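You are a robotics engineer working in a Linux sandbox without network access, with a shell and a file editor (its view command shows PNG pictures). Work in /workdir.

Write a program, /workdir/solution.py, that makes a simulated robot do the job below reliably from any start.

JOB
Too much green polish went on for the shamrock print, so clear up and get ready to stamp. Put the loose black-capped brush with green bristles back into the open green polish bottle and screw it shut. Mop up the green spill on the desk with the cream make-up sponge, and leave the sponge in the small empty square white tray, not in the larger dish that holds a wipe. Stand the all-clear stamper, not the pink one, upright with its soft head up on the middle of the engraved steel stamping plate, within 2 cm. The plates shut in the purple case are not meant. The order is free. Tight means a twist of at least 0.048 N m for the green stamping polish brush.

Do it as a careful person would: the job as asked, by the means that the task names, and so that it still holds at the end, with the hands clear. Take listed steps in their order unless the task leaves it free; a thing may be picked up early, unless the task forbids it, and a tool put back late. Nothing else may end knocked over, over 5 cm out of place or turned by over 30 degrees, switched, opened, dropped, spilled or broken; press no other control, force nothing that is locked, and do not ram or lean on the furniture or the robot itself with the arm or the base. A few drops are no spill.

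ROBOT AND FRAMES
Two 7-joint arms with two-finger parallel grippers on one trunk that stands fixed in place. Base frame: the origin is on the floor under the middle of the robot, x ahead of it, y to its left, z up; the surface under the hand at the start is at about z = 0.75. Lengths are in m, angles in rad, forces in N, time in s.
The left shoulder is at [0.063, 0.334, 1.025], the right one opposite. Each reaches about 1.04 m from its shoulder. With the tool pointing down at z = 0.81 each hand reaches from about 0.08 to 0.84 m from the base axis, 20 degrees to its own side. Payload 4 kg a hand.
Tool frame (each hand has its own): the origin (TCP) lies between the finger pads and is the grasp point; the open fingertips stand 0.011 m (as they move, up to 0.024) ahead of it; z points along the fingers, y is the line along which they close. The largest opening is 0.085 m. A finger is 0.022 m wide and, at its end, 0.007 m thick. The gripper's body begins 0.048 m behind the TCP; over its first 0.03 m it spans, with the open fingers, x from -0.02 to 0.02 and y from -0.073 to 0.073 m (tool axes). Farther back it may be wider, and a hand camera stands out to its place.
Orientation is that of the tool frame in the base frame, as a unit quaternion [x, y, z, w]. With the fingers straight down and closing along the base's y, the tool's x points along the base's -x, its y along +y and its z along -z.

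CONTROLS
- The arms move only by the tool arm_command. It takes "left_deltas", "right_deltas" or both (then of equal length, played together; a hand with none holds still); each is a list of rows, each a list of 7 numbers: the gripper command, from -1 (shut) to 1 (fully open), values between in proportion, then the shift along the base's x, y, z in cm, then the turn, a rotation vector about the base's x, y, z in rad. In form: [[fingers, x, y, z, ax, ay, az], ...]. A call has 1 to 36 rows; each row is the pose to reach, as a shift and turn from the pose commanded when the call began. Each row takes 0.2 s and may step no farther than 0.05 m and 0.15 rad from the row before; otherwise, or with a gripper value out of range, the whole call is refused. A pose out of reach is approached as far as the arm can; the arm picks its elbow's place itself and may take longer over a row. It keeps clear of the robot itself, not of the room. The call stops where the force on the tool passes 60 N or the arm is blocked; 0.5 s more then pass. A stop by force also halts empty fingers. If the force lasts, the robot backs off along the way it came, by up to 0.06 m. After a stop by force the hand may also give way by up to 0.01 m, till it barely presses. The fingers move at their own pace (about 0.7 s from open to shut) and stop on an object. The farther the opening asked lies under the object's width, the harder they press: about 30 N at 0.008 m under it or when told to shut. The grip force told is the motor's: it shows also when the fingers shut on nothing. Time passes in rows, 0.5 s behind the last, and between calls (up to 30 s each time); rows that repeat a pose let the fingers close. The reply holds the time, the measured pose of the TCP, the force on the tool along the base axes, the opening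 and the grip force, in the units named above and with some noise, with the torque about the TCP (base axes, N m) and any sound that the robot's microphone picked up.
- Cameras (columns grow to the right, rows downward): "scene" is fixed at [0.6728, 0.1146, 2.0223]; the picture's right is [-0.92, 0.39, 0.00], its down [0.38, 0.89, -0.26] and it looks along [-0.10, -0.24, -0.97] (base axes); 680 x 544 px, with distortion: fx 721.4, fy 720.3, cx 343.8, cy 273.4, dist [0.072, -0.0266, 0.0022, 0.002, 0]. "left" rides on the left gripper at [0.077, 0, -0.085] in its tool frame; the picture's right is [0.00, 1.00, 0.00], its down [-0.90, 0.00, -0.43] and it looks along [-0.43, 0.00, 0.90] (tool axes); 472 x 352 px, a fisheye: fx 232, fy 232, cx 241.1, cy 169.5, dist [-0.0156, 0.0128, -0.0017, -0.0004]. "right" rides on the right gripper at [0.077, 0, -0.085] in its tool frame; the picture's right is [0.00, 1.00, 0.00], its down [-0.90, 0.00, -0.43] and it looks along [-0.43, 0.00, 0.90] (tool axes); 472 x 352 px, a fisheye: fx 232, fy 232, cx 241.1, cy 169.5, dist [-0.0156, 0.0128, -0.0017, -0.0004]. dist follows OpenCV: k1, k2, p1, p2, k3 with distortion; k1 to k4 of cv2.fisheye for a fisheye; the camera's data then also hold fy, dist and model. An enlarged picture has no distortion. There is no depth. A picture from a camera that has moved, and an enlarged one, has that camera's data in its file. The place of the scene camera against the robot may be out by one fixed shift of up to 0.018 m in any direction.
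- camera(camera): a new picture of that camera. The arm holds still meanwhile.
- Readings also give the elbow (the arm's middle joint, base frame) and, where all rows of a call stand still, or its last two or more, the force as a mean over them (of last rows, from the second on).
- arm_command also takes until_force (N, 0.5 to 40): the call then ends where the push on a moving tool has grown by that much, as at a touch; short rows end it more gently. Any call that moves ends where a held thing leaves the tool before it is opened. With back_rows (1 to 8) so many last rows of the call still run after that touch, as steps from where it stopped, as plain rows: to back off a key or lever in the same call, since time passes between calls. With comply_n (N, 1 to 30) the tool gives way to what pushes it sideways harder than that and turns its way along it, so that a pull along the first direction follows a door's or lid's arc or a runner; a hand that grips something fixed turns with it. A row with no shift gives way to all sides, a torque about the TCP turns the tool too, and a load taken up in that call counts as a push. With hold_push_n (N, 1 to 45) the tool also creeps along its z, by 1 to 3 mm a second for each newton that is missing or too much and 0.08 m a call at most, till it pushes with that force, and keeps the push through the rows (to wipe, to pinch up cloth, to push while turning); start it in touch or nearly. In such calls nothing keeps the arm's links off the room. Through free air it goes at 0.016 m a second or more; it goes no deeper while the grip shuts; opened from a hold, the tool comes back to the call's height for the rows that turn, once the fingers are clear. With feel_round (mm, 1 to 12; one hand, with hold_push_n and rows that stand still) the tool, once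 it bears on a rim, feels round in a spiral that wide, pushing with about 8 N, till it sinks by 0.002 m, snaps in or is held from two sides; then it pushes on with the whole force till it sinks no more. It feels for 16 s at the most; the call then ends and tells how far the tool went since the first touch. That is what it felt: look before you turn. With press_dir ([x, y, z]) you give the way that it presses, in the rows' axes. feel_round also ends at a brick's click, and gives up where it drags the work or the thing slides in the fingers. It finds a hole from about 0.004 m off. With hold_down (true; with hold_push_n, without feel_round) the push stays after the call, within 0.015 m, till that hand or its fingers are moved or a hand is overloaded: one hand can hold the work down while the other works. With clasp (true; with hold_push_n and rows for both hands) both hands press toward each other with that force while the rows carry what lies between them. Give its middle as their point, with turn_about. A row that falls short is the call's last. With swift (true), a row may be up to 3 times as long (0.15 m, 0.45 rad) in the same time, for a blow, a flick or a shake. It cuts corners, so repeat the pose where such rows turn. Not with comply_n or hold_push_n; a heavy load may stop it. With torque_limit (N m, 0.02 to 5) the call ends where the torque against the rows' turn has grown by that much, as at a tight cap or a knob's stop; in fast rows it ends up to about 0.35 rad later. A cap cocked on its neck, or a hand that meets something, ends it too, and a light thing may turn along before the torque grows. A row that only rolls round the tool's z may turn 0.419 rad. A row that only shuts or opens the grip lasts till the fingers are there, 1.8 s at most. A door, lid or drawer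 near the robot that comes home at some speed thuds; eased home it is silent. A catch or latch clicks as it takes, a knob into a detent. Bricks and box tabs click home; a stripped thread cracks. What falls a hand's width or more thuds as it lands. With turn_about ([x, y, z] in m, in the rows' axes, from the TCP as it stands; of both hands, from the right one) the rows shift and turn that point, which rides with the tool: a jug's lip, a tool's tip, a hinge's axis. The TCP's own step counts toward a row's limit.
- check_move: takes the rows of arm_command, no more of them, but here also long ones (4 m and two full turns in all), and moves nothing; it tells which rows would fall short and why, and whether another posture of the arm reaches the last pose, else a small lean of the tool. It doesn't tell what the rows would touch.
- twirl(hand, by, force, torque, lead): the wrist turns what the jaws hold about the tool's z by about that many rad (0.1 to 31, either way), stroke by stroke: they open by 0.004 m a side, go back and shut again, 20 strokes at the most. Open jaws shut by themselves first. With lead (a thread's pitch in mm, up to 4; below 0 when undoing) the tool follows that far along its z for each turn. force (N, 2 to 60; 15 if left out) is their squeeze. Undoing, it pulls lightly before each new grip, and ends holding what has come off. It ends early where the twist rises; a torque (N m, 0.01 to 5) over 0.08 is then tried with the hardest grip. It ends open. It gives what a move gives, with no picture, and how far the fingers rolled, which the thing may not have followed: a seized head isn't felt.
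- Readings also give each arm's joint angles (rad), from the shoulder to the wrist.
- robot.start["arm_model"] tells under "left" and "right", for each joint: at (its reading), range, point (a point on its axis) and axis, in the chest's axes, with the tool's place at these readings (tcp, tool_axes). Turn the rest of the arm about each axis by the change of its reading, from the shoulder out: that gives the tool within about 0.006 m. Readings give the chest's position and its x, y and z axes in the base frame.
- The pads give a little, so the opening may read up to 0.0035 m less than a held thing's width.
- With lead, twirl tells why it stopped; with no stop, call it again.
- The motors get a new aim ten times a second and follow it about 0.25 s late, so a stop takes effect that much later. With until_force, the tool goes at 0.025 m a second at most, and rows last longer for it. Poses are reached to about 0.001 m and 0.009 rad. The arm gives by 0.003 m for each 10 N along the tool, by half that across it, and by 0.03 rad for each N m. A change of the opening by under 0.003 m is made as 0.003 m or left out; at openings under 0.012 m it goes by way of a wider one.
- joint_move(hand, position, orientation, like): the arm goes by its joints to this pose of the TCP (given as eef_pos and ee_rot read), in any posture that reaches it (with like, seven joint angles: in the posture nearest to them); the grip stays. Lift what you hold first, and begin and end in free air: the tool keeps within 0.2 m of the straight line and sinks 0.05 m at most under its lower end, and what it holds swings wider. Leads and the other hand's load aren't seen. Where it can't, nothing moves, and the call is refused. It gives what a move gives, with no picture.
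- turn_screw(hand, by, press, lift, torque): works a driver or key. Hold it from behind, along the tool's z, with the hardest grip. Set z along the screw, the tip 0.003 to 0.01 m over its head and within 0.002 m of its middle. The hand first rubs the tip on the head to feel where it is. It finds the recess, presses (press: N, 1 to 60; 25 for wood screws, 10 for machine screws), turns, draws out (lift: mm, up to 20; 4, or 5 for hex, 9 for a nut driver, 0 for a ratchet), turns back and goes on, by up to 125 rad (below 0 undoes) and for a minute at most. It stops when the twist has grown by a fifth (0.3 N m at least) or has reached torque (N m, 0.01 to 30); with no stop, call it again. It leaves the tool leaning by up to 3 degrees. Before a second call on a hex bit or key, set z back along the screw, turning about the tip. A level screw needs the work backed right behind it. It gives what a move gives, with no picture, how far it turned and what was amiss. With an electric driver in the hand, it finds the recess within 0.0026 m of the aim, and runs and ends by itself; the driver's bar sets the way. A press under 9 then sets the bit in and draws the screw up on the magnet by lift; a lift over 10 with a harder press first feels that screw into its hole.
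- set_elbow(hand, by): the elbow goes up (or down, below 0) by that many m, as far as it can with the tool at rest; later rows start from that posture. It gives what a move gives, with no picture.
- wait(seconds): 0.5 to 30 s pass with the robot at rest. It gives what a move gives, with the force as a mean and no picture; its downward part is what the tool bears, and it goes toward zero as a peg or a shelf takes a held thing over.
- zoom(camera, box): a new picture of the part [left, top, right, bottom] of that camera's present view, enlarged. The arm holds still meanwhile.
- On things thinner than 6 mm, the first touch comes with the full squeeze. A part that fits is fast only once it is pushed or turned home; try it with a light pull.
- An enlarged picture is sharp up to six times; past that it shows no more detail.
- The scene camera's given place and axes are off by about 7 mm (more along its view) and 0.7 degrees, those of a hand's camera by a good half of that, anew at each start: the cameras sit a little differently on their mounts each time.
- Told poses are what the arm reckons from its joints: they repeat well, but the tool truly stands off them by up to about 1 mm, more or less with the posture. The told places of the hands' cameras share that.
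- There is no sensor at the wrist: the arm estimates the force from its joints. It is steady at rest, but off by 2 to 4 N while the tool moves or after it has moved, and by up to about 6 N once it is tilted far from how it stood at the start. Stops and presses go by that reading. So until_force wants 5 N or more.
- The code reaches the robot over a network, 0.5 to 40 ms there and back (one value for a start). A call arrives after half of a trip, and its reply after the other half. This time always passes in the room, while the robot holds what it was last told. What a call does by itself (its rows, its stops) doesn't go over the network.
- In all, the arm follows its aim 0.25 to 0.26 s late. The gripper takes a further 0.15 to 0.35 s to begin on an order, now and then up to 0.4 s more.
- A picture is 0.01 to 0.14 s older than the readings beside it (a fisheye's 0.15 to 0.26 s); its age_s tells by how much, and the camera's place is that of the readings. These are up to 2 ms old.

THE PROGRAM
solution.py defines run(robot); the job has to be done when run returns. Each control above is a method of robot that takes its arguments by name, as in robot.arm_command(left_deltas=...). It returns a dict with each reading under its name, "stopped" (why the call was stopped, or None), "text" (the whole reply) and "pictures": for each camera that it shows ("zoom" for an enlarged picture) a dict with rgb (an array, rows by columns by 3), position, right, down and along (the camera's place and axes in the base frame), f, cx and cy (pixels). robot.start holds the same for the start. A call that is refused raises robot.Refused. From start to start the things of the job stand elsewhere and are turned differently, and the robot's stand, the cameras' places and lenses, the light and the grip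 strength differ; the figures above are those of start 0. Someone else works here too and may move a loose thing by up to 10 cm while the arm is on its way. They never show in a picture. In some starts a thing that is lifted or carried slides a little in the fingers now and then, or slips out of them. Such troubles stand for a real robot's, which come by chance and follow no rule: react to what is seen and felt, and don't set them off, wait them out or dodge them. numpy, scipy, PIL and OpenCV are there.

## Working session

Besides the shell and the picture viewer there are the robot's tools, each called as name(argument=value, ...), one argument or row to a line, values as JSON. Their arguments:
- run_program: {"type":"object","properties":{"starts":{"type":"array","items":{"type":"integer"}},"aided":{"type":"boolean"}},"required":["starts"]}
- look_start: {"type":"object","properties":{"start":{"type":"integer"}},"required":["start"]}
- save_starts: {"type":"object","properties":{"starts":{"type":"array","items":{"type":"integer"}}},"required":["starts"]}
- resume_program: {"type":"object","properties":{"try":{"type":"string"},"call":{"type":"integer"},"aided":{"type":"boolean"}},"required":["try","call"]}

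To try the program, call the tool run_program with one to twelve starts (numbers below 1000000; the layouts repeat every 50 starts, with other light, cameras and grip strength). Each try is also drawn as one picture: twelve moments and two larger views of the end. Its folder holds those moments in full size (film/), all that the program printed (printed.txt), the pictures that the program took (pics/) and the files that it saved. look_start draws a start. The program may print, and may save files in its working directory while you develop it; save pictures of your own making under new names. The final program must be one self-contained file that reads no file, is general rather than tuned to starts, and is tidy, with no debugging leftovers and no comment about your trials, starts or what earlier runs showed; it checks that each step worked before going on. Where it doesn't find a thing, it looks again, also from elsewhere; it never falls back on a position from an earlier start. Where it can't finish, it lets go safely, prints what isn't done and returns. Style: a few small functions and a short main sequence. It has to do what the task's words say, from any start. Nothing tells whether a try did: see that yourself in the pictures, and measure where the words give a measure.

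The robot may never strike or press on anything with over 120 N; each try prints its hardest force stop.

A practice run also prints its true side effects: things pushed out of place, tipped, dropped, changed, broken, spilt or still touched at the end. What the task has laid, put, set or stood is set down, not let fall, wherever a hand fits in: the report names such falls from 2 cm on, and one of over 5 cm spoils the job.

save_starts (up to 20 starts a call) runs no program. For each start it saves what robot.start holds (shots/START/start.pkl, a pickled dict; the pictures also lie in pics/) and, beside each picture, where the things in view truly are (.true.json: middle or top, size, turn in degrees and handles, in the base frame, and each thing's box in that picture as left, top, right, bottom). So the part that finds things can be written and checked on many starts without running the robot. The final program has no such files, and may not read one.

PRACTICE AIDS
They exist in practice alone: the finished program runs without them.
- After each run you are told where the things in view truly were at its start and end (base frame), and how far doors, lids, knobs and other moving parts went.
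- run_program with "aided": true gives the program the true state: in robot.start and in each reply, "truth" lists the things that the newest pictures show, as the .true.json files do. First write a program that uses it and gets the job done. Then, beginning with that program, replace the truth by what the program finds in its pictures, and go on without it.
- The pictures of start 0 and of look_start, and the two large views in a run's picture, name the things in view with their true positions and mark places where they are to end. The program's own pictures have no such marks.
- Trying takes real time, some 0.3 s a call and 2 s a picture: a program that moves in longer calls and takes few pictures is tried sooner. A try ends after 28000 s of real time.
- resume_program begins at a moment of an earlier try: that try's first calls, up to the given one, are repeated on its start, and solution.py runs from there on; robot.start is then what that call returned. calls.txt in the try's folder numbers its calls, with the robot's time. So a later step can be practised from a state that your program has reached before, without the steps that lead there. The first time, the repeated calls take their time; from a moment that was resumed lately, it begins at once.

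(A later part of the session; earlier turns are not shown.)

```bash
cd /workdir; cat src/c_find.py
```

```text
# ---------------------------------------------------------------- colours, from 0 to 1

def ramp(value, low, high):
    return np.clip((value - low) / (high - low), 0, 1)


def green(view):
    r, g, b = blur(view.rgb, 0.7).transpose(2, 0, 1)
    teal = 0.4 * np.maximum(b - r, 0)
    return ramp((g - np.maximum(r, b) - teal) / (g + 25), 0.06, 0.2)


def lightness(view):
    """Brightness as a share of the picture's white."""
    grey = blur(view.rgb.max(axis=2), 1.0)
    return grey / np.percentile(grey, 90)


def black(view):
    return 1 - ramp(lightness(view), 0.18, 0.36)


def tint(view):
    """How much redder, and how much bluer, than the picture's white each pixel is."""
    r, g, b = np.log(blur(view.rgb, 1.0 if view.fisheye else 2.0) + 10).transpose(2, 0, 1)
    white = g > np.percentile(g, 60)
    return [each - np.median(each[white]) for each in (r - g, b - g)]


def cream(view):
    red, blue = tint(view)
    return ramp(red, 0.012, 0.028) * ramp(-red, -0.12, -0.09) * ramp(-blue, 0.002, 0.012) * (lightness(view) > 0.4)


def coloured(view):
    return ramp(np.hypot(*tint(view)), 0.1, 0.2)


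def green_film(view):
    """Even thin polish on the desk."""
    return ramp(-np.maximum(*tint(view)), 0.015, 0.045)


# ---------------------------------------------------------------- shapes: (colour, corners), front part first

def rings(start, axis, profile):
    """Points of a round thing; `profile` lists (distance along its axis, radius)."""
    circle = np.array([level(a) for a in rad(np.arange(0, 360, 15))]) @ turn(swing_to(-UP, axis)).T
    return np.concatenate([start + along * axis + radius * circle for along, radius in profile])


def cap_points(top, axis):
    return rings(top, axis, [(0.0, 0.007), (0.002, CAP_RADIUS), (CAP_LENGTH, CAP_RADIUS)])


def stem_points(top, axis):
    return rings(top, axis, [(CAP_LENGTH, 0.002), (BRUSH_LENGTH - 0.002, 0.002)])


def lying_brush(pose):
    """pose: x and y of its middle, and the way that the bristles point."""
    axis = level(pose[2])
    top = at_height(pose, MAT + 0.001 + CAP_RADIUS) - axis * BRUSH_LENGTH / 2
    return [(black, cap_points(top, axis)), (green, stem_points(top, axis))]


def hanging_brush(pose):
    """pose: x, y and z of the bristles' tip, and the tilt about x and y."""
    axis = turn([pose[3], pose[4], 0]) @ -UP
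    top = pose[:3] - BRUSH_LENGTH * axis
    return [(None, cap_points(top, axis)), (green, stem_points(top, axis))]


def open_bottle(pose):
    """pose: x, y and z of its foot."""
    profile = [(-0.004, 0.0112), (-0.024, 0.0112), (-0.027, 0.009), (-0.029, 0.004)]
    return [(green, rings(pose, -UP, profile))]


def capped_bottle(pose):
    """pose: x and y, the height of the cap's top above the mat, and the cap's shift in x and y."""
    return [(black, cap_points(cap_top(pose), -UP)), *open_bottle(at_height(pose, MAT))]


def cap_top(bottle):
    return at_height(bottle[:2] + bottle[3:], MAT + bottle[2])


def lying_sponge(pose):
    """pose: x, y and the way of its long side."""
    corners = np.array(list(product((-0.5, 0.5), (-0.5, 0.5), (0, 1)))) * SPONGE_SIZE
    return [(cream, at_height(pose, DESK) + corners @ turn(pose[2] * UP).T)]


def fit(views, shape, guesses, steps):
    """The pose near the guesses where the shape's parts cover their colours best, and the worst part's cover."""
    maps = [{colour: blur(colour(view), 1.5) for colour, _ in shape(guesses[0]) if colour} for view in views]

    def cover(pose):
        found = []
        for view, colours in zip(views, maps):
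            free = np.ones(view.rgb.shape[:2], np.float32)
            for colour, points in shape(pose):
                hull = cv2.convexHull(np.clip(view.project(points) * 16, -1e5, 1e5).astype(np.int32))
                part = cv2.fillConvexPoly(np.zeros(free.shape, np.uint8), hull, 255, cv2.LINE_AA, 4) * free / 255
                free -= part
                if colour:
                    found.append(((part * colours[colour]).sum(), part.sum() + 1))
        return np.array(found)

    def cost(pose):
        return -(cover(pose) @ [1, -0.5]).sum()

    pose = min(guesses, key=cost)
    for size in (1.0, 0.3):
        simplex = pose + size * np.vstack([np.zeros(len(pose)), np.diag(steps)])
        pose = minimize(cost, pose, method="Nelder-Mead",
                        options={"initial_simplex": simplex, "xatol": 2e-4, "fatol": 1, "maxfev": 400}).x
    covered, whole = cover(pose).T
    return pose, (covered / whole).min()


# ---------------------------------------------------------------- finding things

def blobs(views, colour, near, half, z, area, thick=0.001):
    """Middles of a colour's patches at height z that are at least `thick`; full ones of about that area first."""
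    step = 0.001
    points = grid(near, half, step, z)
    seen = merged(views, colour, points)
    mask = cv2.morphologyEx((seen > 0.45).astype(np.uint8), cv2.MORPH_CLOSE, np.ones((3, 3)))
    mask = cv2.morphologyEx(mask, cv2.MORPH_OPEN, np.ones((round(thick / step),) * 2))
    found = []
    for outline in cv2.findContours(mask, cv2.RETR_EXTERNAL, cv2.CHAIN_APPROX_SIMPLE)[0]:
        inside = cv2.fillConvexPoly(np.zeros_like(mask), cv2.convexHull(outline), 1) > 0
        misfit = abs(np.log(inside.sum() * step ** 2 / area))
        if misfit < 1.3:
            found.append((misfit - 3 * seen[inside].mean(), points[inside].mean(axis=0)))
    return [middle for _, middle in sorted(found, key=lambda each: each[0])]


def rims(views, near, half, z, size, corner, angles, least):
    """Poses of pale rims at height z round a rounded rectangle that score `least` or more, the best first."""
    step = 0.0012 if views[0].fisheye else 0.0005
    points = grid(near, half, step, z)
    edges = []
    for view in views:
        dx, dy = np.gradient(view.sample(blur(brightness(view), 0.5 if view.fisheye else 1.0), points), step * 1000)
        dx, dy = np.array([dx, dy]) / np.sqrt(dx ** 2 + dy ** 2 + 0.015 ** 2)
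        edges.append([dx, dy, dx ** 2 - dy ** 2, 2 * dx * dy])
    edges = np.nansum(edges, axis=0) / np.maximum(np.isfinite(edges).sum(axis=0), min(3, len(views)))
    local = grid([0, 0], np.hypot(*size) / 2 + 0.005, step, 0)
    scores = []
    for angle in angles:
        off = outside(local, [0, 0, angle], size, corner)
        nx, ny = np.gradient(off, step)
        ridge, band = -off * np.exp(-(off / 0.0016) ** 2), np.exp(-(off / 0.003) ** 2)
        ridge, band = 0.2 * ridge / np.abs(ridge).sum(), 0.8 * band / band.sum()
        ideal = [ridge * nx, ridge * ny, band * (nx ** 2 - ny ** 2), band * 2 * nx * ny]
        scores.append(sum(cv2.filter2D(seen.astype(np.float32), -1, kernel, borderType=cv2.BORDER_CONSTANT)
                          for seen, kernel in zip(edges, ideal)))
    best, way = np.max(scores, axis=0), np.argmax(scores, axis=0)
    peaks = np.argwhere((best == cv2.dilate(best, np.ones((round(0.04 / step),) * 2))) & (best >= least))
    return [np.r_[points[i, j, :2], angles[way[i, j]]] for i, j in sorted(peaks, key=lambda p: -best[tuple(p)])]


def fitted(views, shape, guess_lists, steps, least=0.55):
    """The shape's poses, one from each list of guesses, that the views bear out."""
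    fits = [fit(views, shape, guesses, steps) for guesses in guess_lists[:3]]
    return [pose for pose, cover in fits if cover > least]


def find_sponge(views, near, half):
    patches = blobs(views, cream, near, half, DESK + 0.016, 1.3e-3, thick=0.011)
    if views[0].fisheye:
        return patches
    guesses = [[at_height(patch, way) for way in rad(np.arange(0, 180, 20))] for patch in patches]
    return fitted(views, lying_sponge, guesses, [0.003, 0.003, 0.15], least=0.7)


def find_brush(views, near, half):
    stems = blobs(views, green, near, half, MAT + 0.009, 8e-5)
    if views[0].fisheye:
        return stems
    guesses = [[at_height(stem - 0.014 * level(way), way) for way in rad(np.arange(0, 360, 10))] for stem in stems]
    return fitted(views, lying_brush, guesses, [0.002, 0.002, 0.05])


def find_bottle(views, near, half):
    """Poses as for capped_bottle, with a height of 0 where there is no cap."""
    patches = blobs(views, green, near, half, MAT + 0.018, 4e-4)
    if views[0].fisheye:
        return patches
    feet = [grid(patch, 0.008, 0.004, MAT).reshape(-1, 3) for patch in patches]
    guesses = [[np.r_[foot[:2], CAP_LOOSE, 0, 0] for foot in each] for each in feet]
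    return (fitted(views, capped_bottle, guesses, [0.002] * 5)
            or [np.r_[foot[:2], 0, 0, 0] for foot in fitted(views, open_bottle, feet, [0.002] * 3)])


def find_stamper(views, near, half):
    """The clear stamper shows its collar as a ring and has no colour below that."""
    found = rims(views, near, half, MAT + 0.04, (0.0295, 0.0295), 0.01475, [0.0], 0.25 if views[0].fisheye else 0.38)
    return [pose for pose in found if merged(views, coloured, grid(pose, 0.012, 0.001, MAT + 0.01)).mean() < 0.15]


def find_tray(views, near, half):
    """A pale square of the tray's size that isn't the wipe in its larger dish."""
    least, angles = 0.25 if views[0].fisheye else 0.42, rad(np.arange(0, 90, 4))
    return [pose for pose in rims(views, near, half, DESK + 0.011, (0.058, 0.058), 0.006, angles, least)[:12]
            if np.percentile(merged(views, lightness, grid(pose, 0.02, 0.002, DESK)), 20) > 0.45
            and not rims(views, pose, 0.07, DESK + 0.008, (0.083, 0.083), 0.008, angles, least)]


def find_plate(views, near, half):
    least, angles = 0.3 if views[0].fisheye else 0.4, rad(np.arange(0, 180, 3))
    return rims(views, near, half, PLATE, PLATE_SIZE, 0.004, angles, least)


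FINDERS = {"sponge": find_sponge, "brush": find_brush, "bottle": find_bottle,
           "stamper": find_stamper, "tray": find_tray, "plate": find_plate}
```

```bash
cd /workdir; cat src/d_hand.py
```

```text
# ---------------------------------------------------------------- hands

class Hand:
    OPEN, FINGERTIPS = 0.085, 0.024          # the widest gap, and the shut fingers' tips ahead of the TCP
    WRIST, REACH = 0.3095, (0.245, 0.72)     # the wrist behind the TCP, and its span from the shoulder

    def __init__(self, robot, side, readings, mount):
        self.robot, self.side, self.readings, self.mount = robot, side, readings, mount
        self.outward = 1 if side == "left" else -1
        self.shoulder = np.array([0.063, 0.334 * self.outward, 1.025])
        self.gap = self.OPEN
        self.lens = robot.start["pictures"][side]
        self.lens_place = (self.lens["position"] - self.pos) @ self.rot
        self.lens_axes = {name: self.lens[name] @ self.rot for name in ("right", "down", "along")}

    def read(self, name):
        return self.readings[f"{self.side}_{name}"]

    @property
    def pos(self):
        return np.array(self.read("eef_pos"))

    @property
    def rot(self):
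        return Rotation.from_quat(self.read("ee_rot")).as_matrix()

    def call(self, name, **arguments):
        """Use a control; gives why it was stopped, if it was."""
        try:
            reply = getattr(self.robot, name)(**arguments)
        except self.robot.Refused as refusal:
            raise Trouble(f"the robot refused: {refusal}")
        self.readings.update(reply)
        return reply["stopped"]

    def play(self, steps, **options):
        """Play (shift, turn) rows from the present pose, with the present gap."""
        fingers = float(np.clip(2 * self.gap / self.OPEN - 1, -1, 1))
        rows = [[fingers, *map(float, 100 * np.asarray(shift)), *map(float, spin)] for shift, spin in steps]
        return self.call("arm_command", **{f"{self.side}_deltas": rows}, **options)

    def reaches(self, pos, rot):
        return self.REACH[0] < np.linalg.norm(pos - self.WRIST * rot[:, 2] - self.shoulder) < self.REACH[1]

    def between(self, start, end, step):
        """Poses from start to end, turning the way round that keeps the last joint within its range."""
        (heading0, swing0), (heading1, swing1) = heading_and_swing(start[1]), heading_and_swing(end[1])
        spin = wrap(heading1 + 0.5 * self.outward) - wrap(heading0 + 0.5 * self.outward)
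        count = max(np.linalg.norm(end[0] - start[0]) / step, (abs(spin) + np.linalg.norm(swing1 - swing0)) / 0.13)
        return [(start[0] + t * (end[0] - start[0]), turn(swing0 + t * (swing1 - swing0)) @ tool(heading0 + t * spin))
                for t in np.linspace(0, 1, int(count) + 2)[1:]]

    def go(self, pos, rot, step, **options):
        poses = self.between((self.pos, self.rot), (pos, rot), step) + [(pos, rot)]
        for at in range(0, len(poses), 22):
            stopped = self.play([(p - self.pos, Rotation.from_matrix(r @ self.rot.T).as_rotvec())
                                 for p, r in poses[at:at + 22]], **options)
            if stopped:
                return stopped

    def move(self, pos, rot=None, step=0.04):
        """Go to a pose through free air."""
        rot = self.rot if rot is None else rot
        for _ in range(3):
            stopped = self.go(pos, rot, step)
            if stopped:
                raise Trouble(stopped)
            if np.linalg.norm(self.pos - pos) < 0.003 and Rotation.from_matrix(self.rot @ rot.T).magnitude() < 0.03:
                return
        raise Trouble(f"the {self.side} hand can't reach {np.round(pos, 2)}")

    def rise(self, z, step=0.02):
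        if self.pos[2] < z - 0.003:
            self.move(at_height(self.pos, z), step=step)

    def lower(self, pos, force=7):
        """Go gently down to pos; gives how far above it something stopped the hand."""
        rot = self.rot
        for _ in range(2):
            if not self.go(pos, rot, 0.005, until_force=force) or self.pos[2] < pos[2] + 0.001:
                break
        return self.pos[2] - pos[2]

    def grip(self, gap):
        self.gap = gap
        self.play([STILL] * 2)
        return self.read("opening")

    def park(self):
        self.rise(HOVER)
        self.move(np.array([0.34, 0.44 * self.outward, 1.05]), tool(-0.3 * self.outward))

    def unfold(self):
        """Take up the posture that the other moves start from."""
        rot = Rotation.from_matrix(tool(-0.3 * self.outward)).as_quat().tolist()
        self.call("joint_move", hand=self.side, position=[0.42, 0.27 * self.outward, 1.02], orientation=rot,
                  like=[0, 0.4, -0.3, 1.5, 0.1, 1.3, 0])
        self.park()

    def picture(self):
        return View(self.robot.camera(camera=self.side)["pictures"][self.side], self.mount)

    def zoom(self, point, half):
        """An enlarged picture of what lies within `half` of a point."""
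        place = self.pos + self.rot @ self.lens_place
        axes = {name: self.rot @ axis for name, axis in self.lens_axes.items()}
        middle = View({**self.lens, **axes, "position": place}, self.mount).project(point)
        size = min(self.lens["f"] * half / np.linalg.norm(point - place), 170)
        u, v = np.clip(middle, size, np.array(self.lens["rgb"].shape[1::-1]) - size)
        box = [int(u - size), int(v - size), int(u + size), int(v + size)]
        return View(self.robot.zoom(camera=self.side, box=box)["pictures"]["zoom"], self.mount)


def hand_balls(pos, rot, gap):
    """Middles and radii of balls that cover the hand."""
    balls = [(0, 0, -0.08, 0.04), (0, 0, -0.14, 0.04), (0, 0, -0.22, 0.05), (-0.04, 0, -0.095, 0.028),
             (0.078, 0, -0.1, 0.03), (0.06, 0, -0.15, 0.045)]
    for side in (1, -1):
        balls += [(0, side * (gap / 2 + 0.003), 0.014, 0.013), (0, side * (gap / 2 + 0.006), -0.005, 0.014),
                  (0, side * (gap / 2 + 0.013), -0.025, 0.018), (0, side * 0.048, -0.06, 0.025)]
    balls = np.array(balls)
    return pos + balls[:, :3] @ rot.T, balls[:, 3]
```

```bash
cd /workdir; cat src/e_desk.py
```

```text
# ---------------------------------------------------------------- the desk: what is where, and moving among it

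LEANS = rad(np.arange(0, 50, 5))


class Desk:
    def __init__(self, robot):
        readings = dict(robot.start)
        self.mounts = np.zeros((2, 6))
        self.left = Hand(robot, "left", readings, self.mounts[0])
        self.right = Hand(robot, "right", readings, self.mounts[1])
        self.views = []             # the latest survey
        self.known = {}             # name: pose (x, y, angle or height)
        self.held = None            # name of what the right hand holds
        self.taken_at = None        # the pose in which it took that
        self.bottle_home = None     # where the bottle stood before the screwing
        self.mopped = self.tight = False

    def survey(self):
        """Photograph the work area with both hands, from several sides and heights."""
        self.views = []
        self.right.grip(Hand.OPEN)
        self.right.park()
        for hand, y in ((self.left, 0.0), (self.right, -0.25)):
            side = 90 * hand.outward
            for x, aside, z, heading, lean in [(0.34, 0, 0.95, 0, 0), (0.46, 0, 0.95, 0, 0), (0.58, 0, 0.95, 0, 0),
                                               (0.68, 0, 0.95, 0, 10), (0.8, 0, 0.95, 0, 28),
                                               (0.66, -0.03, 0.88, -side, 0), (0.62, -0.06, 0.92, side, 0)]:
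                hand.move(np.array([x, y + aside * hand.outward, z]), tool(rad(heading), rad(lean)))
                self.views.append(hand.picture())
            hand.park()

    def look(self, point, half, back, height=HOVER):
        """A close view of a point from the right hand, held `back` short of it."""
        hand = self.right
        poses = ((at_height(point, height) - (back + (height - point[2]) * np.tan(lean)) * level(way), tool(way, lean))
                 for lean in LEANS for way in bearing(point - hand.shoulder) + rad([0, 70, -70, 130]))
        pose = first((pose for pose in poses if hand.reaches(*pose)), "no place to look from")
        if self.held:
            self.carry(*pose)
        else:
            hand.rise(height)
            hand.move(*pose)
        return hand.zoom(point, half)

    def check(self, name, guess):
        """Look closely for a thing about this place, from two sides; notes its pose if it is there."""
        half = 0.085 if name == "plate" else 0.055
        for _ in range(2):
            point = at_height(guess, 0.77)
            views = [self.look(point, half, back) for back in (0.07, 0.0)]
            found = FINDERS[name](views, guess, half + 0.02)
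            if not found:
                return False
            moved, guess = apart(found[0], guess), found[0]
            if moved < 0.025:
                break
        self.known[name] = guess
        return True

    def locate(self, name):
        """A thing's present pose: where it was last seen, else where a survey suggests."""
        if self.right.gap < 0.06:
            self.right.rise(HOVER)
            self.right.grip(Hand.OPEN)
        seen = self.known.pop(name, None)
        if seen is not None and self.check(name, seen):
            return self.known[name].copy()
        for fresh in ([False, True] if seen is None else [True]):
            if fresh:
                self.survey()
            if any(self.check(name, guess) for guess in FINDERS[name](self.views, *WORK_AREA)[:4]):
                return self.known[name].copy()
        raise Trouble(f"the {name} can't be found")

    def on_plate(self, points, margin):
        return "plate" in self.known and outside(points, self.known["plate"], PLATE_SIZE) < margin

    def floor(self, point):
        return PLATE if self.on_plate(at_height(point, 0), 0.012) else MAT

    def on_mat(self, points, margin):
        """Which of these points lie on the bare mat, `margin` from its edge, the plate and coloured things."""
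        step = 0.002
        area = grid(*WORK_AREA, step, MAT)
        light = merged(self.views, lightness, area)
        mat = cv2.morphologyEx(((light > 0.1) & (light < 0.75)).astype(np.uint8), cv2.MORPH_CLOSE, np.ones((11, 11)))
        _, labels, stats, _ = cv2.connectedComponentsWithStats(mat)
        mat = (labels == 1 + stats[1:, cv2.CC_STAT_AREA].argmax()) & (merged(self.views, coloured, area) < 0.5)
        mat &= np.logical_not(self.on_plate(area, 0.002))
        depth = cv2.distanceTransform(mat.astype(np.uint8), cv2.DIST_L2, 5) * step
        cells = np.clip(np.round((points - area[0, 0]) / step).astype(int)[..., :2], 0, len(area) - 1)
        return depth[cells[..., 0], cells[..., 1]] > margin

    def free_spots(self, near, name):
        """Places on the mat with room for a thing, the nearest first."""
        radius = BULK[name][0]
        spots = grid(near, 0.3, 0.015, MAT).reshape(-1, 3)
        spots = spots[self.on_mat(spots, radius + 0.012)]
        spots = [spot for spot in spots if self.room(spot[None], radius, name) > 0.035]
        return sorted(spots, key=lambda spot: apart(spot, near))

    def room(self, middles, radii, but):
        """The least room between these balls and the known things, but for the one named and the one held."""
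        gaps = [np.hypot(np.maximum(apart(middles, self.known[name]) - radius, 0),
                         np.maximum(middles[:, 2] - top, 0)) - radii
                for name, (radius, top) in BULK.items() if name in self.known and name not in (but, self.held)]
        return np.min(gaps) if gaps else 1.0

    def fits(self, pos, rot, gap, name):
        """Whether the right hand can take up this pose at a thing without touching others."""
        return self.right.reaches(pos, rot) and self.room(*hand_balls(pos, rot, gap), name) > 0.006

    def take(self, name, pos, rot, wide, narrow, width):
        """Come down on a thing with the gap `wide` and close to `narrow`; the fingers have to read about `width`."""
        hand = self.right
        hand.rise(HOVER)
        hand.move(at_height(pos, HOVER), rot)
        hand.grip(wide)
        hand.move(pos + 0.03 * UP, rot, step=0.015)
        if hand.lower(pos) > 0.003:
            raise Trouble(f"the fingers met something above the {name}")
        self.held, self.taken_at = name, (pos, rot)
        if abs(hand.grip(narrow) - width) > 0.005:
            raise Trouble(f"the fingers missed the {name}")

    def carry(self, pos, rot):
        """Take the held thing to a pose, round whatever stands in its way."""
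        hand, start = self.right, (self.right.pos, self.right.rot)

        def room(pose):
            below = pose[0] - UP * (self.taken_at[0][2] - MAT)
            return min(self.room(*hand_balls(*pose, hand.read("opening")), self.held),
                       self.room(below[None] - 0.004 * UP + BULK[self.held][0] * UP, BULK[self.held][0], self.held),
                       1.0 if hand.reaches(*pose) else -0.001)

        def worth(route):
            legs = list(zip([start, *route], route))
            tightest = min(room(pose) for leg in legs for pose in hand.between(*leg, 0.015))
            return 30 * min(tightest, 0.015) - sum(apart(a[0], b[0]) for a, b in legs)

        path = hand.between(start, (pos, rot), 0.01)
        middle, halfway = path[len(path) // 2]
        routes = [[(pos, rot)]]
        if min(map(room, path)) < 0.015:
            routes += [[(via, halfway), (pos, rot)] for via in grid(middle, 0.12, 0.03, middle[2]).reshape(-1, 3)]
        for pose in max(routes, key=worth):
            hand.move(*pose, step=0.015)

    def set_down(self, z, gap):
        """Lower the held thing till the TCP is at z, let go and draw back."""
        hand = self.right
        if hand.lower(at_height(hand.pos, z)) > 0.006:
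            raise Trouble(f"something is under the {self.held}")
        self.release(gap)

    def release(self, gap):
        self.known[self.held][:2] = self.right.pos[:2]
        self.right.grip(gap)
        self.held = None
        self.right.rise(HOVER)

    def let_go(self):
        """Put down what may still be held, and clear the desk of both hands."""
        hand = self.right
        if self.held and hand.read("opening") > 0.005:
            pos, rot = self.taken_at
            if rot[:, 2] @ hand.rot[:, 2] < 0.98 and self.held == "brush":
                hand.rise(HOVER + 0.02)
                hand.move(at_height(pos, HOVER), rot, step=0.015)
            hand.lower(at_height(hand.pos, pos[2]))
        if self.held:
            self.release(hand.read("opening") + 0.016)
        self.right.park()
        self.left.park()
```

```bash
cd /workdir; cat src/f_jobs.py
```

```text
# ---------------------------------------------------------------- the spill

SPONGE_GRIP = DESK + 0.032      # height of the TCP when the held sponge just rests on the desk


def spill_marks(desk, spill, backs):
    """Points of the desk about the spill that are still green."""
    points = grid(spill, 0.05, 0.0005, DESK)
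    views = [desk.look(spill, 0.055, back, SPONGE_GRIP + 0.04) for back in backs]
    marks = np.any([view.sample(green_film(view), points) > 0.5 for view in views], axis=0)
    return points[cv2.morphologyEx(marks.astype(np.uint8), cv2.MORPH_OPEN, np.ones((2, 2))) > 0]


def dab(desk, marks, rot):
    """Press the sponge on the marks, on as many at a time as it covers."""
    way, marks = bearing(rot[:, 0]), marks[::1 + len(marks) // 600]
    for _ in range(3):
        covers = [outside(marks, [*mark[:2], way], SPONGE_SIZE[:2] - 0.006) < 0 for mark in marks]
        under = max(covers, key=np.sum)
        spot = marks[under].mean(axis=0)
        desk.carry(at_height(spot, SPONGE_GRIP + 0.012), rot)
        desk.right.lower(at_height(spot, SPONGE_GRIP - 0.004), force=9)
        desk.right.call("wait", seconds=1.5)
        desk.right.rise(SPONGE_GRIP + 0.012)
        marks = marks[~under]
        if not len(marks):
            break


def take_sponge(desk):
    """Grip the sponge lightly across its width; gives the hand's lean."""
    sponge = desk.locate("sponge")
    pos = at_height(sponge, SPONGE_GRIP)
    ways = sorted(sponge[2] + rad([0, 180]), key=lambda way: abs(wrap(way - 0.5)))
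    way, lean = first(((way, lean * sign) for lean in LEANS[:7] for way in ways for sign in (1, -1)
                       if desk.fits(pos, tool(way, lean * sign), 0.05, "sponge")), "no way to grip the sponge")
    desk.take("sponge", pos, tool(way, lean), 0.05, 0.02, 0.021)
    desk.right.rise(SPONGE_GRIP + 0.02)
    return lean


def sponge_in_tray(desk):
    tray = desk.locate("tray")
    corners = lying_sponge(desk.locate("sponge"))[0][1]
    return outside(corners, tray, (0.06, 0.06)).max() < 0


def mop_spill(desk):
    if desk.mopped and sponge_in_tray(desk):
        return
    tray = desk.locate("tray")
    if "spill" not in desk.known:
        desk.known["spill"] = first(blobs(desk.views, green, *WORK_AREA, DESK, 1.3e-3), "the spill can't be found")
    spill = at_height(desk.known["spill"], DESK)
    lean = take_sponge(desk)
    for _ in range(8):
        marks = spill_marks(desk, spill, [0.075])
        if not len(marks):
            marks = spill_marks(desk, spill, [0.055])
        if not len(marks):
            desk.mopped = True
            break
        dab(desk, marks, tool(bearing(spill - desk.right.shoulder), lean))
    view = desk.look(at_height(tray, DESK), 0.06, 0.07, SPONGE_GRIP + 0.04)
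    tray = desk.known["tray"] = first(find_tray([view], tray, 0.06), "the tray is gone from its place")
    pos = at_height(tray, SPONGE_GRIP + 0.02)
    ways = sorted(tray[2] + rad([0, 90, 180, 270]), key=lambda way: abs(wrap(way - 0.5)))
    desk.carry(pos, first((tool(way, lean) for way in ways if desk.right.reaches(pos, tool(way, lean))),
                          "the tray is out of reach"))
    desk.set_down(SPONGE_GRIP + 0.001, 0.036)
    if not sponge_in_tray(desk):
        raise Trouble("the sponge doesn't lie in the tray")
    if not desk.mopped:
        raise Trouble("some polish is still on the desk")


# ---------------------------------------------------------------- the brush and the bottle

SLANT = rad(55)     # gripped at this lean, the brush hangs straight when the hand leans 35 degrees the other way
TIP_SEATED = MAT + CAP_LOOSE - BRUSH_LENGTH
CAP_GRIP = 0.061    # the TCP above the bottle's foot while it turns the cap


def slanted_grip(desk, brush):
    """The hand's pose for taking the lying brush by its cap from behind."""
    pos = at_height(brush, desk.floor(brush) + 0.0245) - (BRUSH_LENGTH / 2 + 0.002) * level(brush[2])
    return pos, tool(brush[2], SLANT)


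def turn_brush(desk, brush):
    """Lay the brush on the mat with its bristles pointing away from the robot."""
    def grip(pose, flip, lean):
        cap = at_height(pose, 0) - (BRUSH_LENGTH - CAP_LENGTH) / 2 * level(pose[2])
        height = desk.floor(pose) + 0.0255 + 0.011 * abs(np.sin(lean))
        return cap + height * UP - np.tan(lean) * 0.018 * level(pose[2] + flip), tool(pose[2] + flip, lean)

    grips = [(flip, lean * sign) for lean in LEANS[:8] for flip in (0, np.pi) for sign in (1, -1)
             if desk.fits(*grip(brush, flip, lean * sign), 0.036, "brush")][:4]
    goals = (np.r_[spot[:2], way] for spot in desk.free_spots(brush, "brush") for way in rad([-30, 0, 30, -55, 60]))
    goal, how = first(((goal, how) for goal in goals for how in grips
                       if desk.fits(*grip(goal, *how), 0.036, "brush") and abs(wrap(goal[2] + how[0] - 0.5)) < 2.6
                       and all(desk.fits(*slanted_grip(desk, goal + [0, 0, off]), 0.045, "brush")
                               for off in (-0.2, 0.2))), "no place to turn the brush")
    desk.take("brush", *grip(brush, *how), 0.036, 0, 0.0158)
    pos, rot = grip(goal, *how)
    desk.right.rise(pos[2] + 0.012)
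    desk.carry(pos + 0.012 * UP, rot)
    desk.set_down(pos[2], 0.032)
    desk.known["brush"] = goal


def take_brush(desk):
    """Grip the brush at a slant; gives its tip and axis in the tool's frame."""
    for _ in range(3):
        brush = desk.locate("brush")
        pos, rot = slanted_grip(desk, brush)
        if desk.fits(pos, rot, 0.036, "brush"):
            desk.take("brush", pos, rot, 0.036, 0, 0.0158)
            tip = at_height(brush, desk.floor(brush) + CAP_RADIUS) + BRUSH_LENGTH / 2 * level(brush[2])
            return (tip - pos) @ rot, level(brush[2]) @ rot
        turn_brush(desk, brush)
    raise Trouble("the brush won't lie so that it can be taken")


def insertion_poses(desk, mouth, tip):
    """The right hand's axes for hanging the brush in the bottle, and the left hand's pose for a view across that."""
    def in_sight(way):
        return desk.room(mouth - 0.02 * UP + np.outer([0.04, 0.06, 0.08], level(way) + 0.4 * UP), 0.012, "bottle") > 0

    for way, side in product(rad([-140, 175, -120, 155, -100, -70]), rad([110, 90, 130, 70, 150])):
        rot = tool(way, SLANT - np.pi / 2)
        watch = at_height(mouth + 0.25 * level(side), 0.885), tool(side + np.pi, rad(60))
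        wrist = watch[0] - Hand.WRIST * watch[1][:, 2]
        if (abs(np.sin(way - side)) > 0.7 and in_sight(way) and in_sight(side) and wrist[0] > 0.28
                and desk.left.reaches(*watch) and desk.left.reaches(watch[0] + 0.1 * UP, watch[1])
                and all(desk.fits(mouth + up * UP - rot @ tip, rot, 0.036, "bottle") for up in (-0.026, 0.03))):
            return rot, watch
    raise Trouble("no way to bring the brush to the bottle")


def see_brush_and_bottle(desk, mouth, tip, axis):
    """Both cameras' measure of the bottle's mouth, and of the held brush's tip and axis in the tool's frame."""
    hand = desk.right
    views = [each.zoom(mouth + 0.003 * UP, 0.045) for each in (hand, desk.left)]
    foot, cover = fit(views, open_bottle, list(grid(mouth, 0.012, 0.006, MAT).reshape(-1, 3)), [0.002] * 3)
    if cover < 0.55:
        raise Trouble("the bottle is gone from its place")
    guesses = []
    for swing, along, across in product(rad(np.arange(-24, 25, 6)), (-0.004, 0, 0.004), (-0.003, 0, 0.003)):
        rot = hand.rot @ turn([0, swing, 0])
        point = hand.pos + rot @ (tip + along * axis + across * np.cross(axis, [0, 1, 0]))
        guesses.append(np.r_[point, swing_to(-UP, rot @ axis)[:2]])
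    brush, cover = fit(views, lambda pose: [(None, open_bottle(foot)[0][1]), *hanging_brush(pose)], guesses,
                       [0.001, 0.001, 0.002, 0.05, 0.05])
    if cover < 0.55:
        raise Trouble("the brush can't be seen in the fingers")
    return at_height(foot, MAT + MOUTH), (brush[:3] - hand.pos) @ hand.rot, turn([*brush[3:], 0]) @ -UP @ hand.rot


def dip_brush(desk, mouth, tip, axis):
    """Line the hanging brush up with the bottle by sight and lower it in; gives its tip in the tool's frame."""
    hand = desk.right
    for _ in range(8):
        mouth, tip, axis = see_brush_and_bottle(desk, mouth, tip, axis)
        desk.known["bottle"][:2] = mouth[:2]
        off, tilt = hand.pos + hand.rot @ tip - mouth, swing_to(hand.rot @ axis, -UP)
        if apart(off, [0, 0]) < 0.0012 and off[2] < 0.014 and np.linalg.norm(tilt) < rad(4):
            if hand.lower(at_height(mouth, TIP_SEATED - 0.002) - hand.rot @ tip, force=6) < 0.018:
                return tip
            hand.rise(mouth[2] + 0.01 - (hand.rot @ tip)[2], step=0.005)
        else:
            rot = turn(tilt * 0.7 * (np.linalg.norm(tilt) > rad(3))) @ hand.rot
            hand.move(mouth + 0.01 * UP - rot @ tip, rot, step=0.008)
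    raise Trouble("the brush won't go into the bottle")


def insert_brush(desk):
    hand = desk.right
    tip, axis = take_brush(desk)
    mouth = at_height(desk.known["bottle"], MAT + MOUTH)
    rot, watch = insertion_poses(desk, mouth, tip)
    hand.rise(HOVER + 0.015)
    hand.move(mouth + 0.028 * UP - rot @ tip, rot, step=0.015)
    desk.left.move(watch[0] + 0.1 * UP, watch[1])
    desk.left.move(*watch)
    tip = dip_brush(desk, mouth, tip, axis)
    for _ in range(3):      # the cap may rest on the neck's rim; from here on the bottle would cling to it
        if (hand.pos + hand.rot @ tip)[2] > TIP_SEATED + 0.0015:
            hand.play([STILL] * 3, hold_push_n=6, feel_round=4, press_dir=[0, 0, -1])
    desk.release(0.036)
    del desk.known["brush"]
    desk.left.move(watch[0] + 0.1 * UP)
    desk.left.park()


def shift_upright(desk, name, goal, z, width):
    """Move a round thing upright to `goal`, with the TCP at z above its foot."""
    start = desk.known[name]
    ends = [at_height(point, desk.floor(point) + z) for point in (start, goal)]
    outward = bearing(max(ends, key=lambda end: apart(end, desk.right.shoulder)) - desk.right.shoulder)
    way, lean = first(((way, lean) for lean in LEANS for way in outward + rad([0, 25, -25, 50, -50, 90, -90])
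                       if all(desk.fits(end, tool(way, lean), width + 0.02, name) for end in ends)),
                      f"no way to grip the {name}")
    rot, back = tool(way, lean), 0.01 * np.tan(lean) * level(way)
    desk.take(name, ends[0] - back, rot, width + 0.02, 0, width)
    desk.right.rise(PLATE + z + 0.006, step=0.005)
    desk.carry(at_height(goal, PLATE + z + 0.006) - back, rot)
    desk.set_down(ends[1][2] - 0.0005, width + 0.016)


def can_twist_at(desk, point, margin):
    pos = at_height(point, HOVER)
    return (desk.right.reaches(pos + margin * level(bearing(pos - desk.right.shoulder)), tool(0))
            and all(desk.fits(at_height(point, MAT + CAP_GRIP), tool(way), 0.03, "bottle") for way in range(6)))


def wound_back(desk, bottle):
    """The hand's axes at the start of a stroke."""
    return tool(bearing(at_height(bottle, 0) - desk.right.shoulder) + rad(130))


def feel_cap(desk, bottle):
    """The height of the cap's top above the mat, felt with the shut fingers."""
    hand, lowest = desk.right, CAP_SHUT - 0.004
    hand.move(at_height(bottle, HOVER), wound_back(desk, bottle))
    hand.grip(0)
    height = lowest + hand.lower(at_height(bottle, MAT + lowest + Hand.FINGERTIPS), force=6)
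    hand.rise(HOVER)
    if height < lowest + 0.001:
        raise Trouble("the fingers missed the cap")
    return height


def twist_cap(desk, bottle, anchor):
    """One stroke clockwise, pressing down so that the mat holds the bottle; it is steered back to `anchor`."""
    hand = desk.right
    desk.take("bottle", at_height(cap_top(bottle), MAT + CAP_GRIP), wound_back(desk, bottle), 0.032, 0, 0.0158)
    steer = np.clip(at_height(anchor - bottle, 0), -0.008, 0.008)
    rows = [(steer * min(row / 30, 1), -0.14 * np.clip(row - 2, 0, 32) * UP) for row in range(36)]
    stopped = hand.play(rows, hold_push_n=23)
    desk.release(0.032)
    if stopped:
        raise Trouble(stopped)


def screw_shut(desk):
    """Turn until the cap is down and a stroke ends against the stop, with the bottle turning along on the mat."""
    anchor = bottle = desk.locate("bottle")
    height = feel_cap(desk, bottle)
    for _ in range(8):
        twist_cap(desk, bottle, anchor)
        bottle = desk.locate("bottle")
        before, height = height, feel_cap(desk, bottle)
        if np.hypot(*bottle[3:]) > 0.002:
            raise Trouble("the cap is jammed to one side of the neck")
        if height < CAP_SHUT + 0.0013 and before - height < 0.0008:
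            return
    raise Trouble("the cap won't screw down")


def close_bottle(desk):
    bottle = desk.locate("bottle")
    if not bottle[2]:
        insert_brush(desk)
        bottle = desk.locate("bottle")
        if not bottle[2]:
            raise Trouble("the brush isn't in the bottle")
    if not desk.tight:
        if desk.bottle_home is None:
            desk.bottle_home = bottle
        if not can_twist_at(desk, bottle, 0.005):
            spots = (spot for spot in desk.free_spots(bottle, "bottle") if can_twist_at(desk, spot, 0.025))
            shift_upright(desk, "bottle", first(spots, "no place to screw the bottle shut"), 0.03, 0.026)
        screw_shut(desk)
        desk.tight = True
    if desk.bottle_home is not None and apart(desk.known["bottle"], desk.bottle_home) > 0.015:
        shift_upright(desk, "bottle", desk.bottle_home, 0.03, 0.026)
        if apart(desk.locate("bottle"), desk.bottle_home) > 0.015:
            raise Trouble("the bottle isn't back in its place")
    desk.bottle_home = None


# ---------------------------------------------------------------- the stamper

def stand_stamper(desk):
    for _ in range(3):
        plate = desk.locate("plate")
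        if apart(desk.locate("stamper"), plate) < 0.008:
            return
        if desk.room(at_height(plate, PLATE)[None], BULK["stamper"][0], "stamper") < 0:
            raise Trouble("something else lies on the middle of the plate")
        shift_upright(desk, "stamper", plate, 0.032, 0.032)
    raise Trouble("the stamper won't stay on the middle of the plate")


# ---------------------------------------------------------------- the job

def get_bearings(desk):
    desk.left.unfold()
    desk.right.unfold()
    desk.survey()
    calibrate(desk.views, desk.mounts)


def attempt(desk, step, *arguments, tries=4):
    """Run a step; after trouble, let go safely and try again. Gives what went wrong last, or None."""
    trouble = None
    for _ in range(tries):
        try:
            if trouble or desk.held:
                desk.let_go()
            step(desk, *arguments)
            return None
        except Trouble as error:
            trouble = str(error)
            print(f"{step.__name__}: {trouble}")
    return trouble


def run(robot):
    desk = Desk(robot)
    if attempt(desk, get_bearings):
        print("Nothing is done: the desk couldn't be looked over.")
        return
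    for name in ("plate", "stamper", "bottle", "brush"):
        attempt(desk, Desk.locate, name, tries=1)
    for _ in range(2):      # the second round looks everything over and puts right what is amiss
        troubles = {"mopping up and leaving the sponge in the tray": attempt(desk, mop_spill),
                    "shutting the polish": attempt(desk, close_bottle),
                    "standing the stamper on the plate": attempt(desk, stand_stamper)}
    attempt(desk, Desk.let_go)
    for job, trouble in troubles.items():
        if trouble:
            print(f"Not done: {job} ({trouble}).")
```

```bash
cd /workdir; cat dev/debug.py dev/lg.py dev/sets.py dev/t25.py sum.py exp.sh dev/resume.py; nproc; ls shots | wc -l
```

```text
# ================= development only
import pickle, time, traceback, copy
np.set_printoptions(precision=4, suppress=True, linewidth=200)
LOG = []; TRUTH = {}; N = [0]; LINES = []; DESKS = []; KEY = []
NAMES = {'stamping polish bottle': 'bottle', 'green stamping polish brush': 'brush', 'nail stamper': 'stamper',
         'bead tray': 'tray', 'make-up sponge': 'sponge', 'spring stamping plate': 'plate'}
_print = print
def say(*a): LINES.append(f'[{N[0]}] ' + ' '.join(map(str, a)))
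def print(*a): say('!!', *a); _print(f'[{N[0]}]', *a)
def note(reply):
    for t in reply.get('truth') or []:
        n = NAMES.get(t['name']); c = t.get('centre')
        if not n: continue
        if n == 'bottle' and c[0] > 0.86 and 0.773 < c[2] < 0.777 and (n not in TRUTH or np.linalg.norm(np.subtract(TRUTH[n]['centre'], c)) > 0.03): continue
        if n == 'stamper' and t['foot_top_z'][0] < 0.7505 and t['tilt'] < 5 and (n not in TRUTH or np.linalg.norm(np.subtract(TRUTH[n]['centre'], c)) > 0.02) and t['yaw'] == -90: continue
        if n in TRUTH and np.linalg.norm(np.subtract(TRUTH[n]['centre'], c)) > 0.008 and n != DESKS[0].held and not (n == 'brush' and DESKS[0].held == 'bottle'):
            say(f'** TRUTH {n} moved', TRUTH[n]['centre'], '->', c, 'tilt', t.get('tilt'))
        TRUTH[n] = t
class Spy:
    def __init__(s, r): s.r = r; s.start = r.start; s.Refused = r.Refused
    def __getattr__(s, name):
        def f(**kw):
            reply = getattr(s.r, name)(**kw); N[0] += 1; note(reply)
            if reply.get('stopped') and ('until_force' not in kw or 'grown' not in reply['stopped']) and 'until_force' not in kw or 'heard' in reply['text']:
                say('**', name, reply.get('stopped'), [l for l in reply['text'].split('\n') if 'heard' in l], reply.get('right_eef_pos'))
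            if 'hold_push_n' in kw: say('stroke end', reply['right_eef_pos'], reply['right_wrist_force'], reply['right_grip_force'])
            return reply
        return f
def _wrap():
    g = globals()
    def finder(name, f):
        def h(views, near, half):
            t = time.process_time(); out = f(views, near, half)
            LOG.append(('survey' if views[0].fisheye else 'find', name, [(v.picture, v.mount.copy()) for v in views], np.array(near), half, copy.deepcopy(out), dict(TRUTH), N[0]))
            T = TRUTH.get(name)
            e = [np.round((o[:2] - T['centre'][:2]) * 1000, 1).tolist() if T else o[:2].round(3).tolist() for o in out[:3]]
            extra = (round(float(out[0][2]) * 1000, 1), TRUTH['brush'].get('foot_top_z'), (TRUTH['brush']['yaw'] - T['yaw']) % 360) if out and name == 'bottle' and T and 'brush' in TRUTH and out[0][2] else ''
            say('survey' if views[0].fisheye else 'close', name, e, extra, f'{time.process_time() - t:.1f}s')
            return out
        return h
    for k in list(FINDERS): FINDERS[k] = finder(k, FINDERS[k])
    see = see_brush_and_bottle; fit0 = fit; last = []
    def fit1(views, *a):
        r = fit0(views, *a); last.append((views, r)); del last[:-2]; return r
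    def see1(desk, *a):
        try: m, tip, axis = see(desk, *a)
        finally: LOG.append(('insert', [(v.picture, v.mount.copy()) for v in last[-1][0]], [l[1] for l in last], desk.right.pos, desk.right.rot, dict(TRUTH), N[0]))
        h = desk.right
        say('see off', np.round((h.pos + h.rot @ tip - m) * 1000, 1), 'axis', h.rot @ axis, 'mouth', m, 'cover', [round(float(l[1][1]), 2) for l in last], TRUTH.get('bottle', {}).get('centre'), TRUTH.get('brush', {}).get('centre'), TRUTH.get('brush', {}).get('tilt'))
        return m, tip, axis
    g['fit'] = fit1; g['see_brush_and_bottle'] = see1
    marks, feel = spill_marks, feel_cap
    def marks1(*a):
        m = marks(*a); say('marks mm2', len(m) / 4); return m
    def feel1(*a):
        m = feel(*a); say('felt', round(m * 1000, 2)); return m
    g['spill_marks'], g['feel_cap'] = marks1, feel1
    take, lower, init, cal, zoom = Desk.take, Hand.lower, Desk.__init__, calibrate, Hand.zoom
    def take1(s, name, pos, rot, *a):
        try: take(s, name, pos, rot, *a)
        finally:
            h, sw = heading_and_swing(rot)
            say('take', name, pos, f'heading {np.degrees(h):.0f} lean {np.degrees(np.linalg.norm(sw)):.0f}', s.right.read('opening'), s.right.read('grip_force'), np.round(s.right.read('joint angles'), 1))
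    def lower1(s, pos, *a, **k):
        r = lower(s, pos, *a, **k)
        if r > 0.003 and DESKS[0].right.gap > 0 or DESKS[0].held not in (None, 'sponge'): say(f'lower short by {r * 1000:.1f}', np.round((s.pos - pos)[:2] * 1000, 1), s.read('wrist_force'), np.round(s.read('joint angles'), 1))
        return r
    def zoom1(s, *a):
        v = zoom(s, *a)
        if DESKS[0].held == 'sponge': LOG.append(('mop', 'sponge', [(v.picture, v.mount.copy())], a[0], a[1], None, dict(TRUTH), N[0]))
        return v
    def init1(s, r): init(s, r); DESKS.append(s)
    def cal1(v, m):
        t = time.process_time(); cal(v, m); say('mounts', np.round(m * 1000, 1).tolist(), f'{time.process_time() - t:.1f}s')
    Desk.take, Hand.lower, Desk.__init__, g['calibrate'], Hand.zoom = take1, lower1, init1, cal1, zoom1
_wrap()
_run = run
def run(robot):
    try: _run(Spy(robot))
    except Exception: print(traceback.format_exc())
    finally:
        open('debug.txt', 'w').write('\n'.join(LINES) + '\n')
        pickle.dump(LOG, open('log.pkl', 'wb'))
from data import *
import warnings; warnings.simplefilter('ignore')
G=source('a','b','c'); globals().update(G)
def log(run): return pickle.load(open(glob.glob(f'/workdir/runs/{run}*/log.pkl')[0],'rb'))
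def V(e): return [View(p,m) for p,m in (e[2] if e[0]!='insert' else e[1])]
def draw(v,shape,pose,c=(0,0,255),half=110,gamma=1.0,size=310):
    im=(255*(v.rgb/255)**gamma).astype(np.uint8)[...,::-1].copy()
    for col,p in shape(pose):
        uv=v.project(p); cv2.polylines(im,[cv2.convexHull((uv*16).astype(np.int32))],True,c,1,cv2.LINE_AA,4)
    m=np.concatenate([v.project(p) for _,p in shape(pose)]).mean(0)
    return cv2.resize(cv2.getRectSubPix(im,(2*half,2*half),tuple(m)),(size,size))
def show(ims,cols,labels=None,name='a'): cv2.imwrite(f'/workdir/view/{name}.png',montage(ims,cols,labels))
from lg import *
import json
NAMES = {'stamping polish bottle': 'bottle', 'green stamping polish brush': 'brush', 'nail stamper': 'stamper','bead tray': 'tray', 'make-up sponge': 'sponge', 'spring stamping plate': 'plate','wipe dish':'dish'}
def start_truth(s):
    T={}
    for f in glob.glob(f'/workdir/shots/{s}/pics/*.true.json'):
        for t in json.load(open(f))['things']:
            if t['name'] in NAMES: T[NAMES[t['name']]]=np.array(t['centre'])
    return T
def build():
    S=[]
    for s in range(4,16):
        D,M,Vs=views(s,View); S.append((f'018_{s}',s,[(v.picture,v.mount) for v in Vs]))
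    for d in sorted(glob.glob('/workdir/runs/*/log.pkl')):
        n=d.split('/')[-2]
        if int(n[:3]) in range(22,29): continue
        L=[e for e in pickle.load(open(d,'rb')) if e[0]=='survey']
        if L and L[0][1]=='plate': S.append((n.replace('start',''),int(n.split('start')[1]),L[0][2]))
    pickle.dump(S,open('/workdir/dev/surveys.pkl','wb'))
def surveys():
    for n,s,P in pickle.load(open('/workdir/dev/surveys.pkl','rb')): yield n,start_truth(s%50),[View(p,m) for p,m in P]
def mosaic(vs,pts):
    return np.stack([merged(vs,lambda v:v.rgb[...,k].copy(),pts) for k in (2,1,0)],-1).clip(0,255).astype(np.uint8)
if __name__=='__main__':
    build(); ims=[]
    for n,T,vs in surveys():
        if n in('029_2','029_6','029_37'):
            pts=grid(*WORK_AREA,0.0015,DESK+0.016)
            ims+=[mosaic(vs,pts),(merged(vs,cream,pts)*255).astype(np.uint8)]
    show(ims[0::2]+ims[1::2],3)
from sets import *
src=open('/workdir/src/c_find.py').read().replace('np.r_[points[i, j, :2], angles[way[i, j]]]','np.r_[points[i, j, :2], angles[way[i, j]], best[i, j]]')
exec(src,G); globals().update(G)
def rank(out,t):
    d=[apart(o,t) for o in out]; k=[i for i,x in enumerate(d) if x<0.02]
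    sc=[round(float(o[3]),2) for o in out[:3] if len(o)>3]
    return f'{k[0] if k else "MISS"}/{len(out)}'+(str(sc) if sc else '')
if __name__=='__main__':
  for n,T,vs in surveys():
    t=time.time(); print(n,*[k+' '+rank(FINDERS[k](vs,*WORK_AREA),T[k]) for k in sys.argv[1:] if k in T],round(time.time()-t))
import sys,glob,re,pickle,numpy as np
for d in sorted(glob.glob(f'/workdir/runs/{sys.argv[1]}_*'),key=lambda d:int(d.split('start')[-1])):
    L=open(d+'/debug.txt').read().split('\n'); g=lambda p:[m for l in L for m in re.findall(p,l)]
    print(d.split('/')[-1],'marks',[int(float(x)) for x in g(r'marks mm2 (\S+)')],'felt',g(r'felt (\S+)'),'strokez',g(r'stroke end \[\S+ \S+ 0\.(\d+)\]'),'sees',len(g('see off')),'cover',min([float(x) for m in g(r'cover \[(\S+), (\S+)\]') for x in m] or [0]),'takes',' '.join(f'{a[:2]}{b}' for a,b in g(r'take (\w+) .* lean (\d+)')),'grip',g(r'take b\w+ .* lean \d+ \S+ (\S+)')[:1])
    for l in L:
        m=re.search(r'(close|survey) (\w+) (\[.*?\]\]|\[\])',l)
        if m:
            e=eval(m.group(3)); lim=3 if m.group(1)=='close' else 40
            if not e or np.hypot(*e[0])>lim or (m.group(1)=='close' and len(e)>1): print('    ',l[:130])
        elif '**' in l or '!!' in l: print('    ',l[:170])
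#!/bin/sh
cd /workdir; cat src/?_*.py dev/debug.py dev/resume.py - > solution.py; python -m py_compile solution.py


# ================= resume harness
def resumed(robot, run, upto, held=None, gap=0.085):
    """A Desk as it stood in an earlier try, from that try's log."""
    import glob
    old = [e for e in pickle.load(open(glob.glob(f'/workdir/runs/{run}/log.pkl')[0], 'rb')) if e[-1] <= upto]
    start = dict(robot.start); start['pictures'] = {s: robot.camera(camera=s)['pictures'][s] for s in ('left', 'right')}
    spy = Spy(robot); spy.start = start
    desk = Desk(spy); N[0] = upto + 2
    shots = [e for e in old if e[0] == 'survey'][-1][2]
    desk.mounts[0], desk.mounts[1] = shots[0][1], shots[-1][1]
    desk.views = [View(p, desk.mounts[int(i >= len(shots) / 2)]) for i, (p, m) in enumerate(shots)]
    for e in old:
        if e[0] == 'find' and e[5]: desk.known[e[1]] = e[5][0].copy()
    TRUTH.update(old[-1][-2])
    desk.held, desk.right.gap = held, gap
    return desk
def run(robot):
    try: experiment(robot)
    except Exception: print(traceback.format_exc())
    finally:
        open('debug.txt', 'w').write('\n'.join(LINES) + '\n')
        pickle.dump(LOG, open('log.pkl', 'wb'))
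def both(): return [(TRUTH[n]['centre'], TRUTH[n].get('tilt')) for n in ('bottle', 'brush')]
2
40
```

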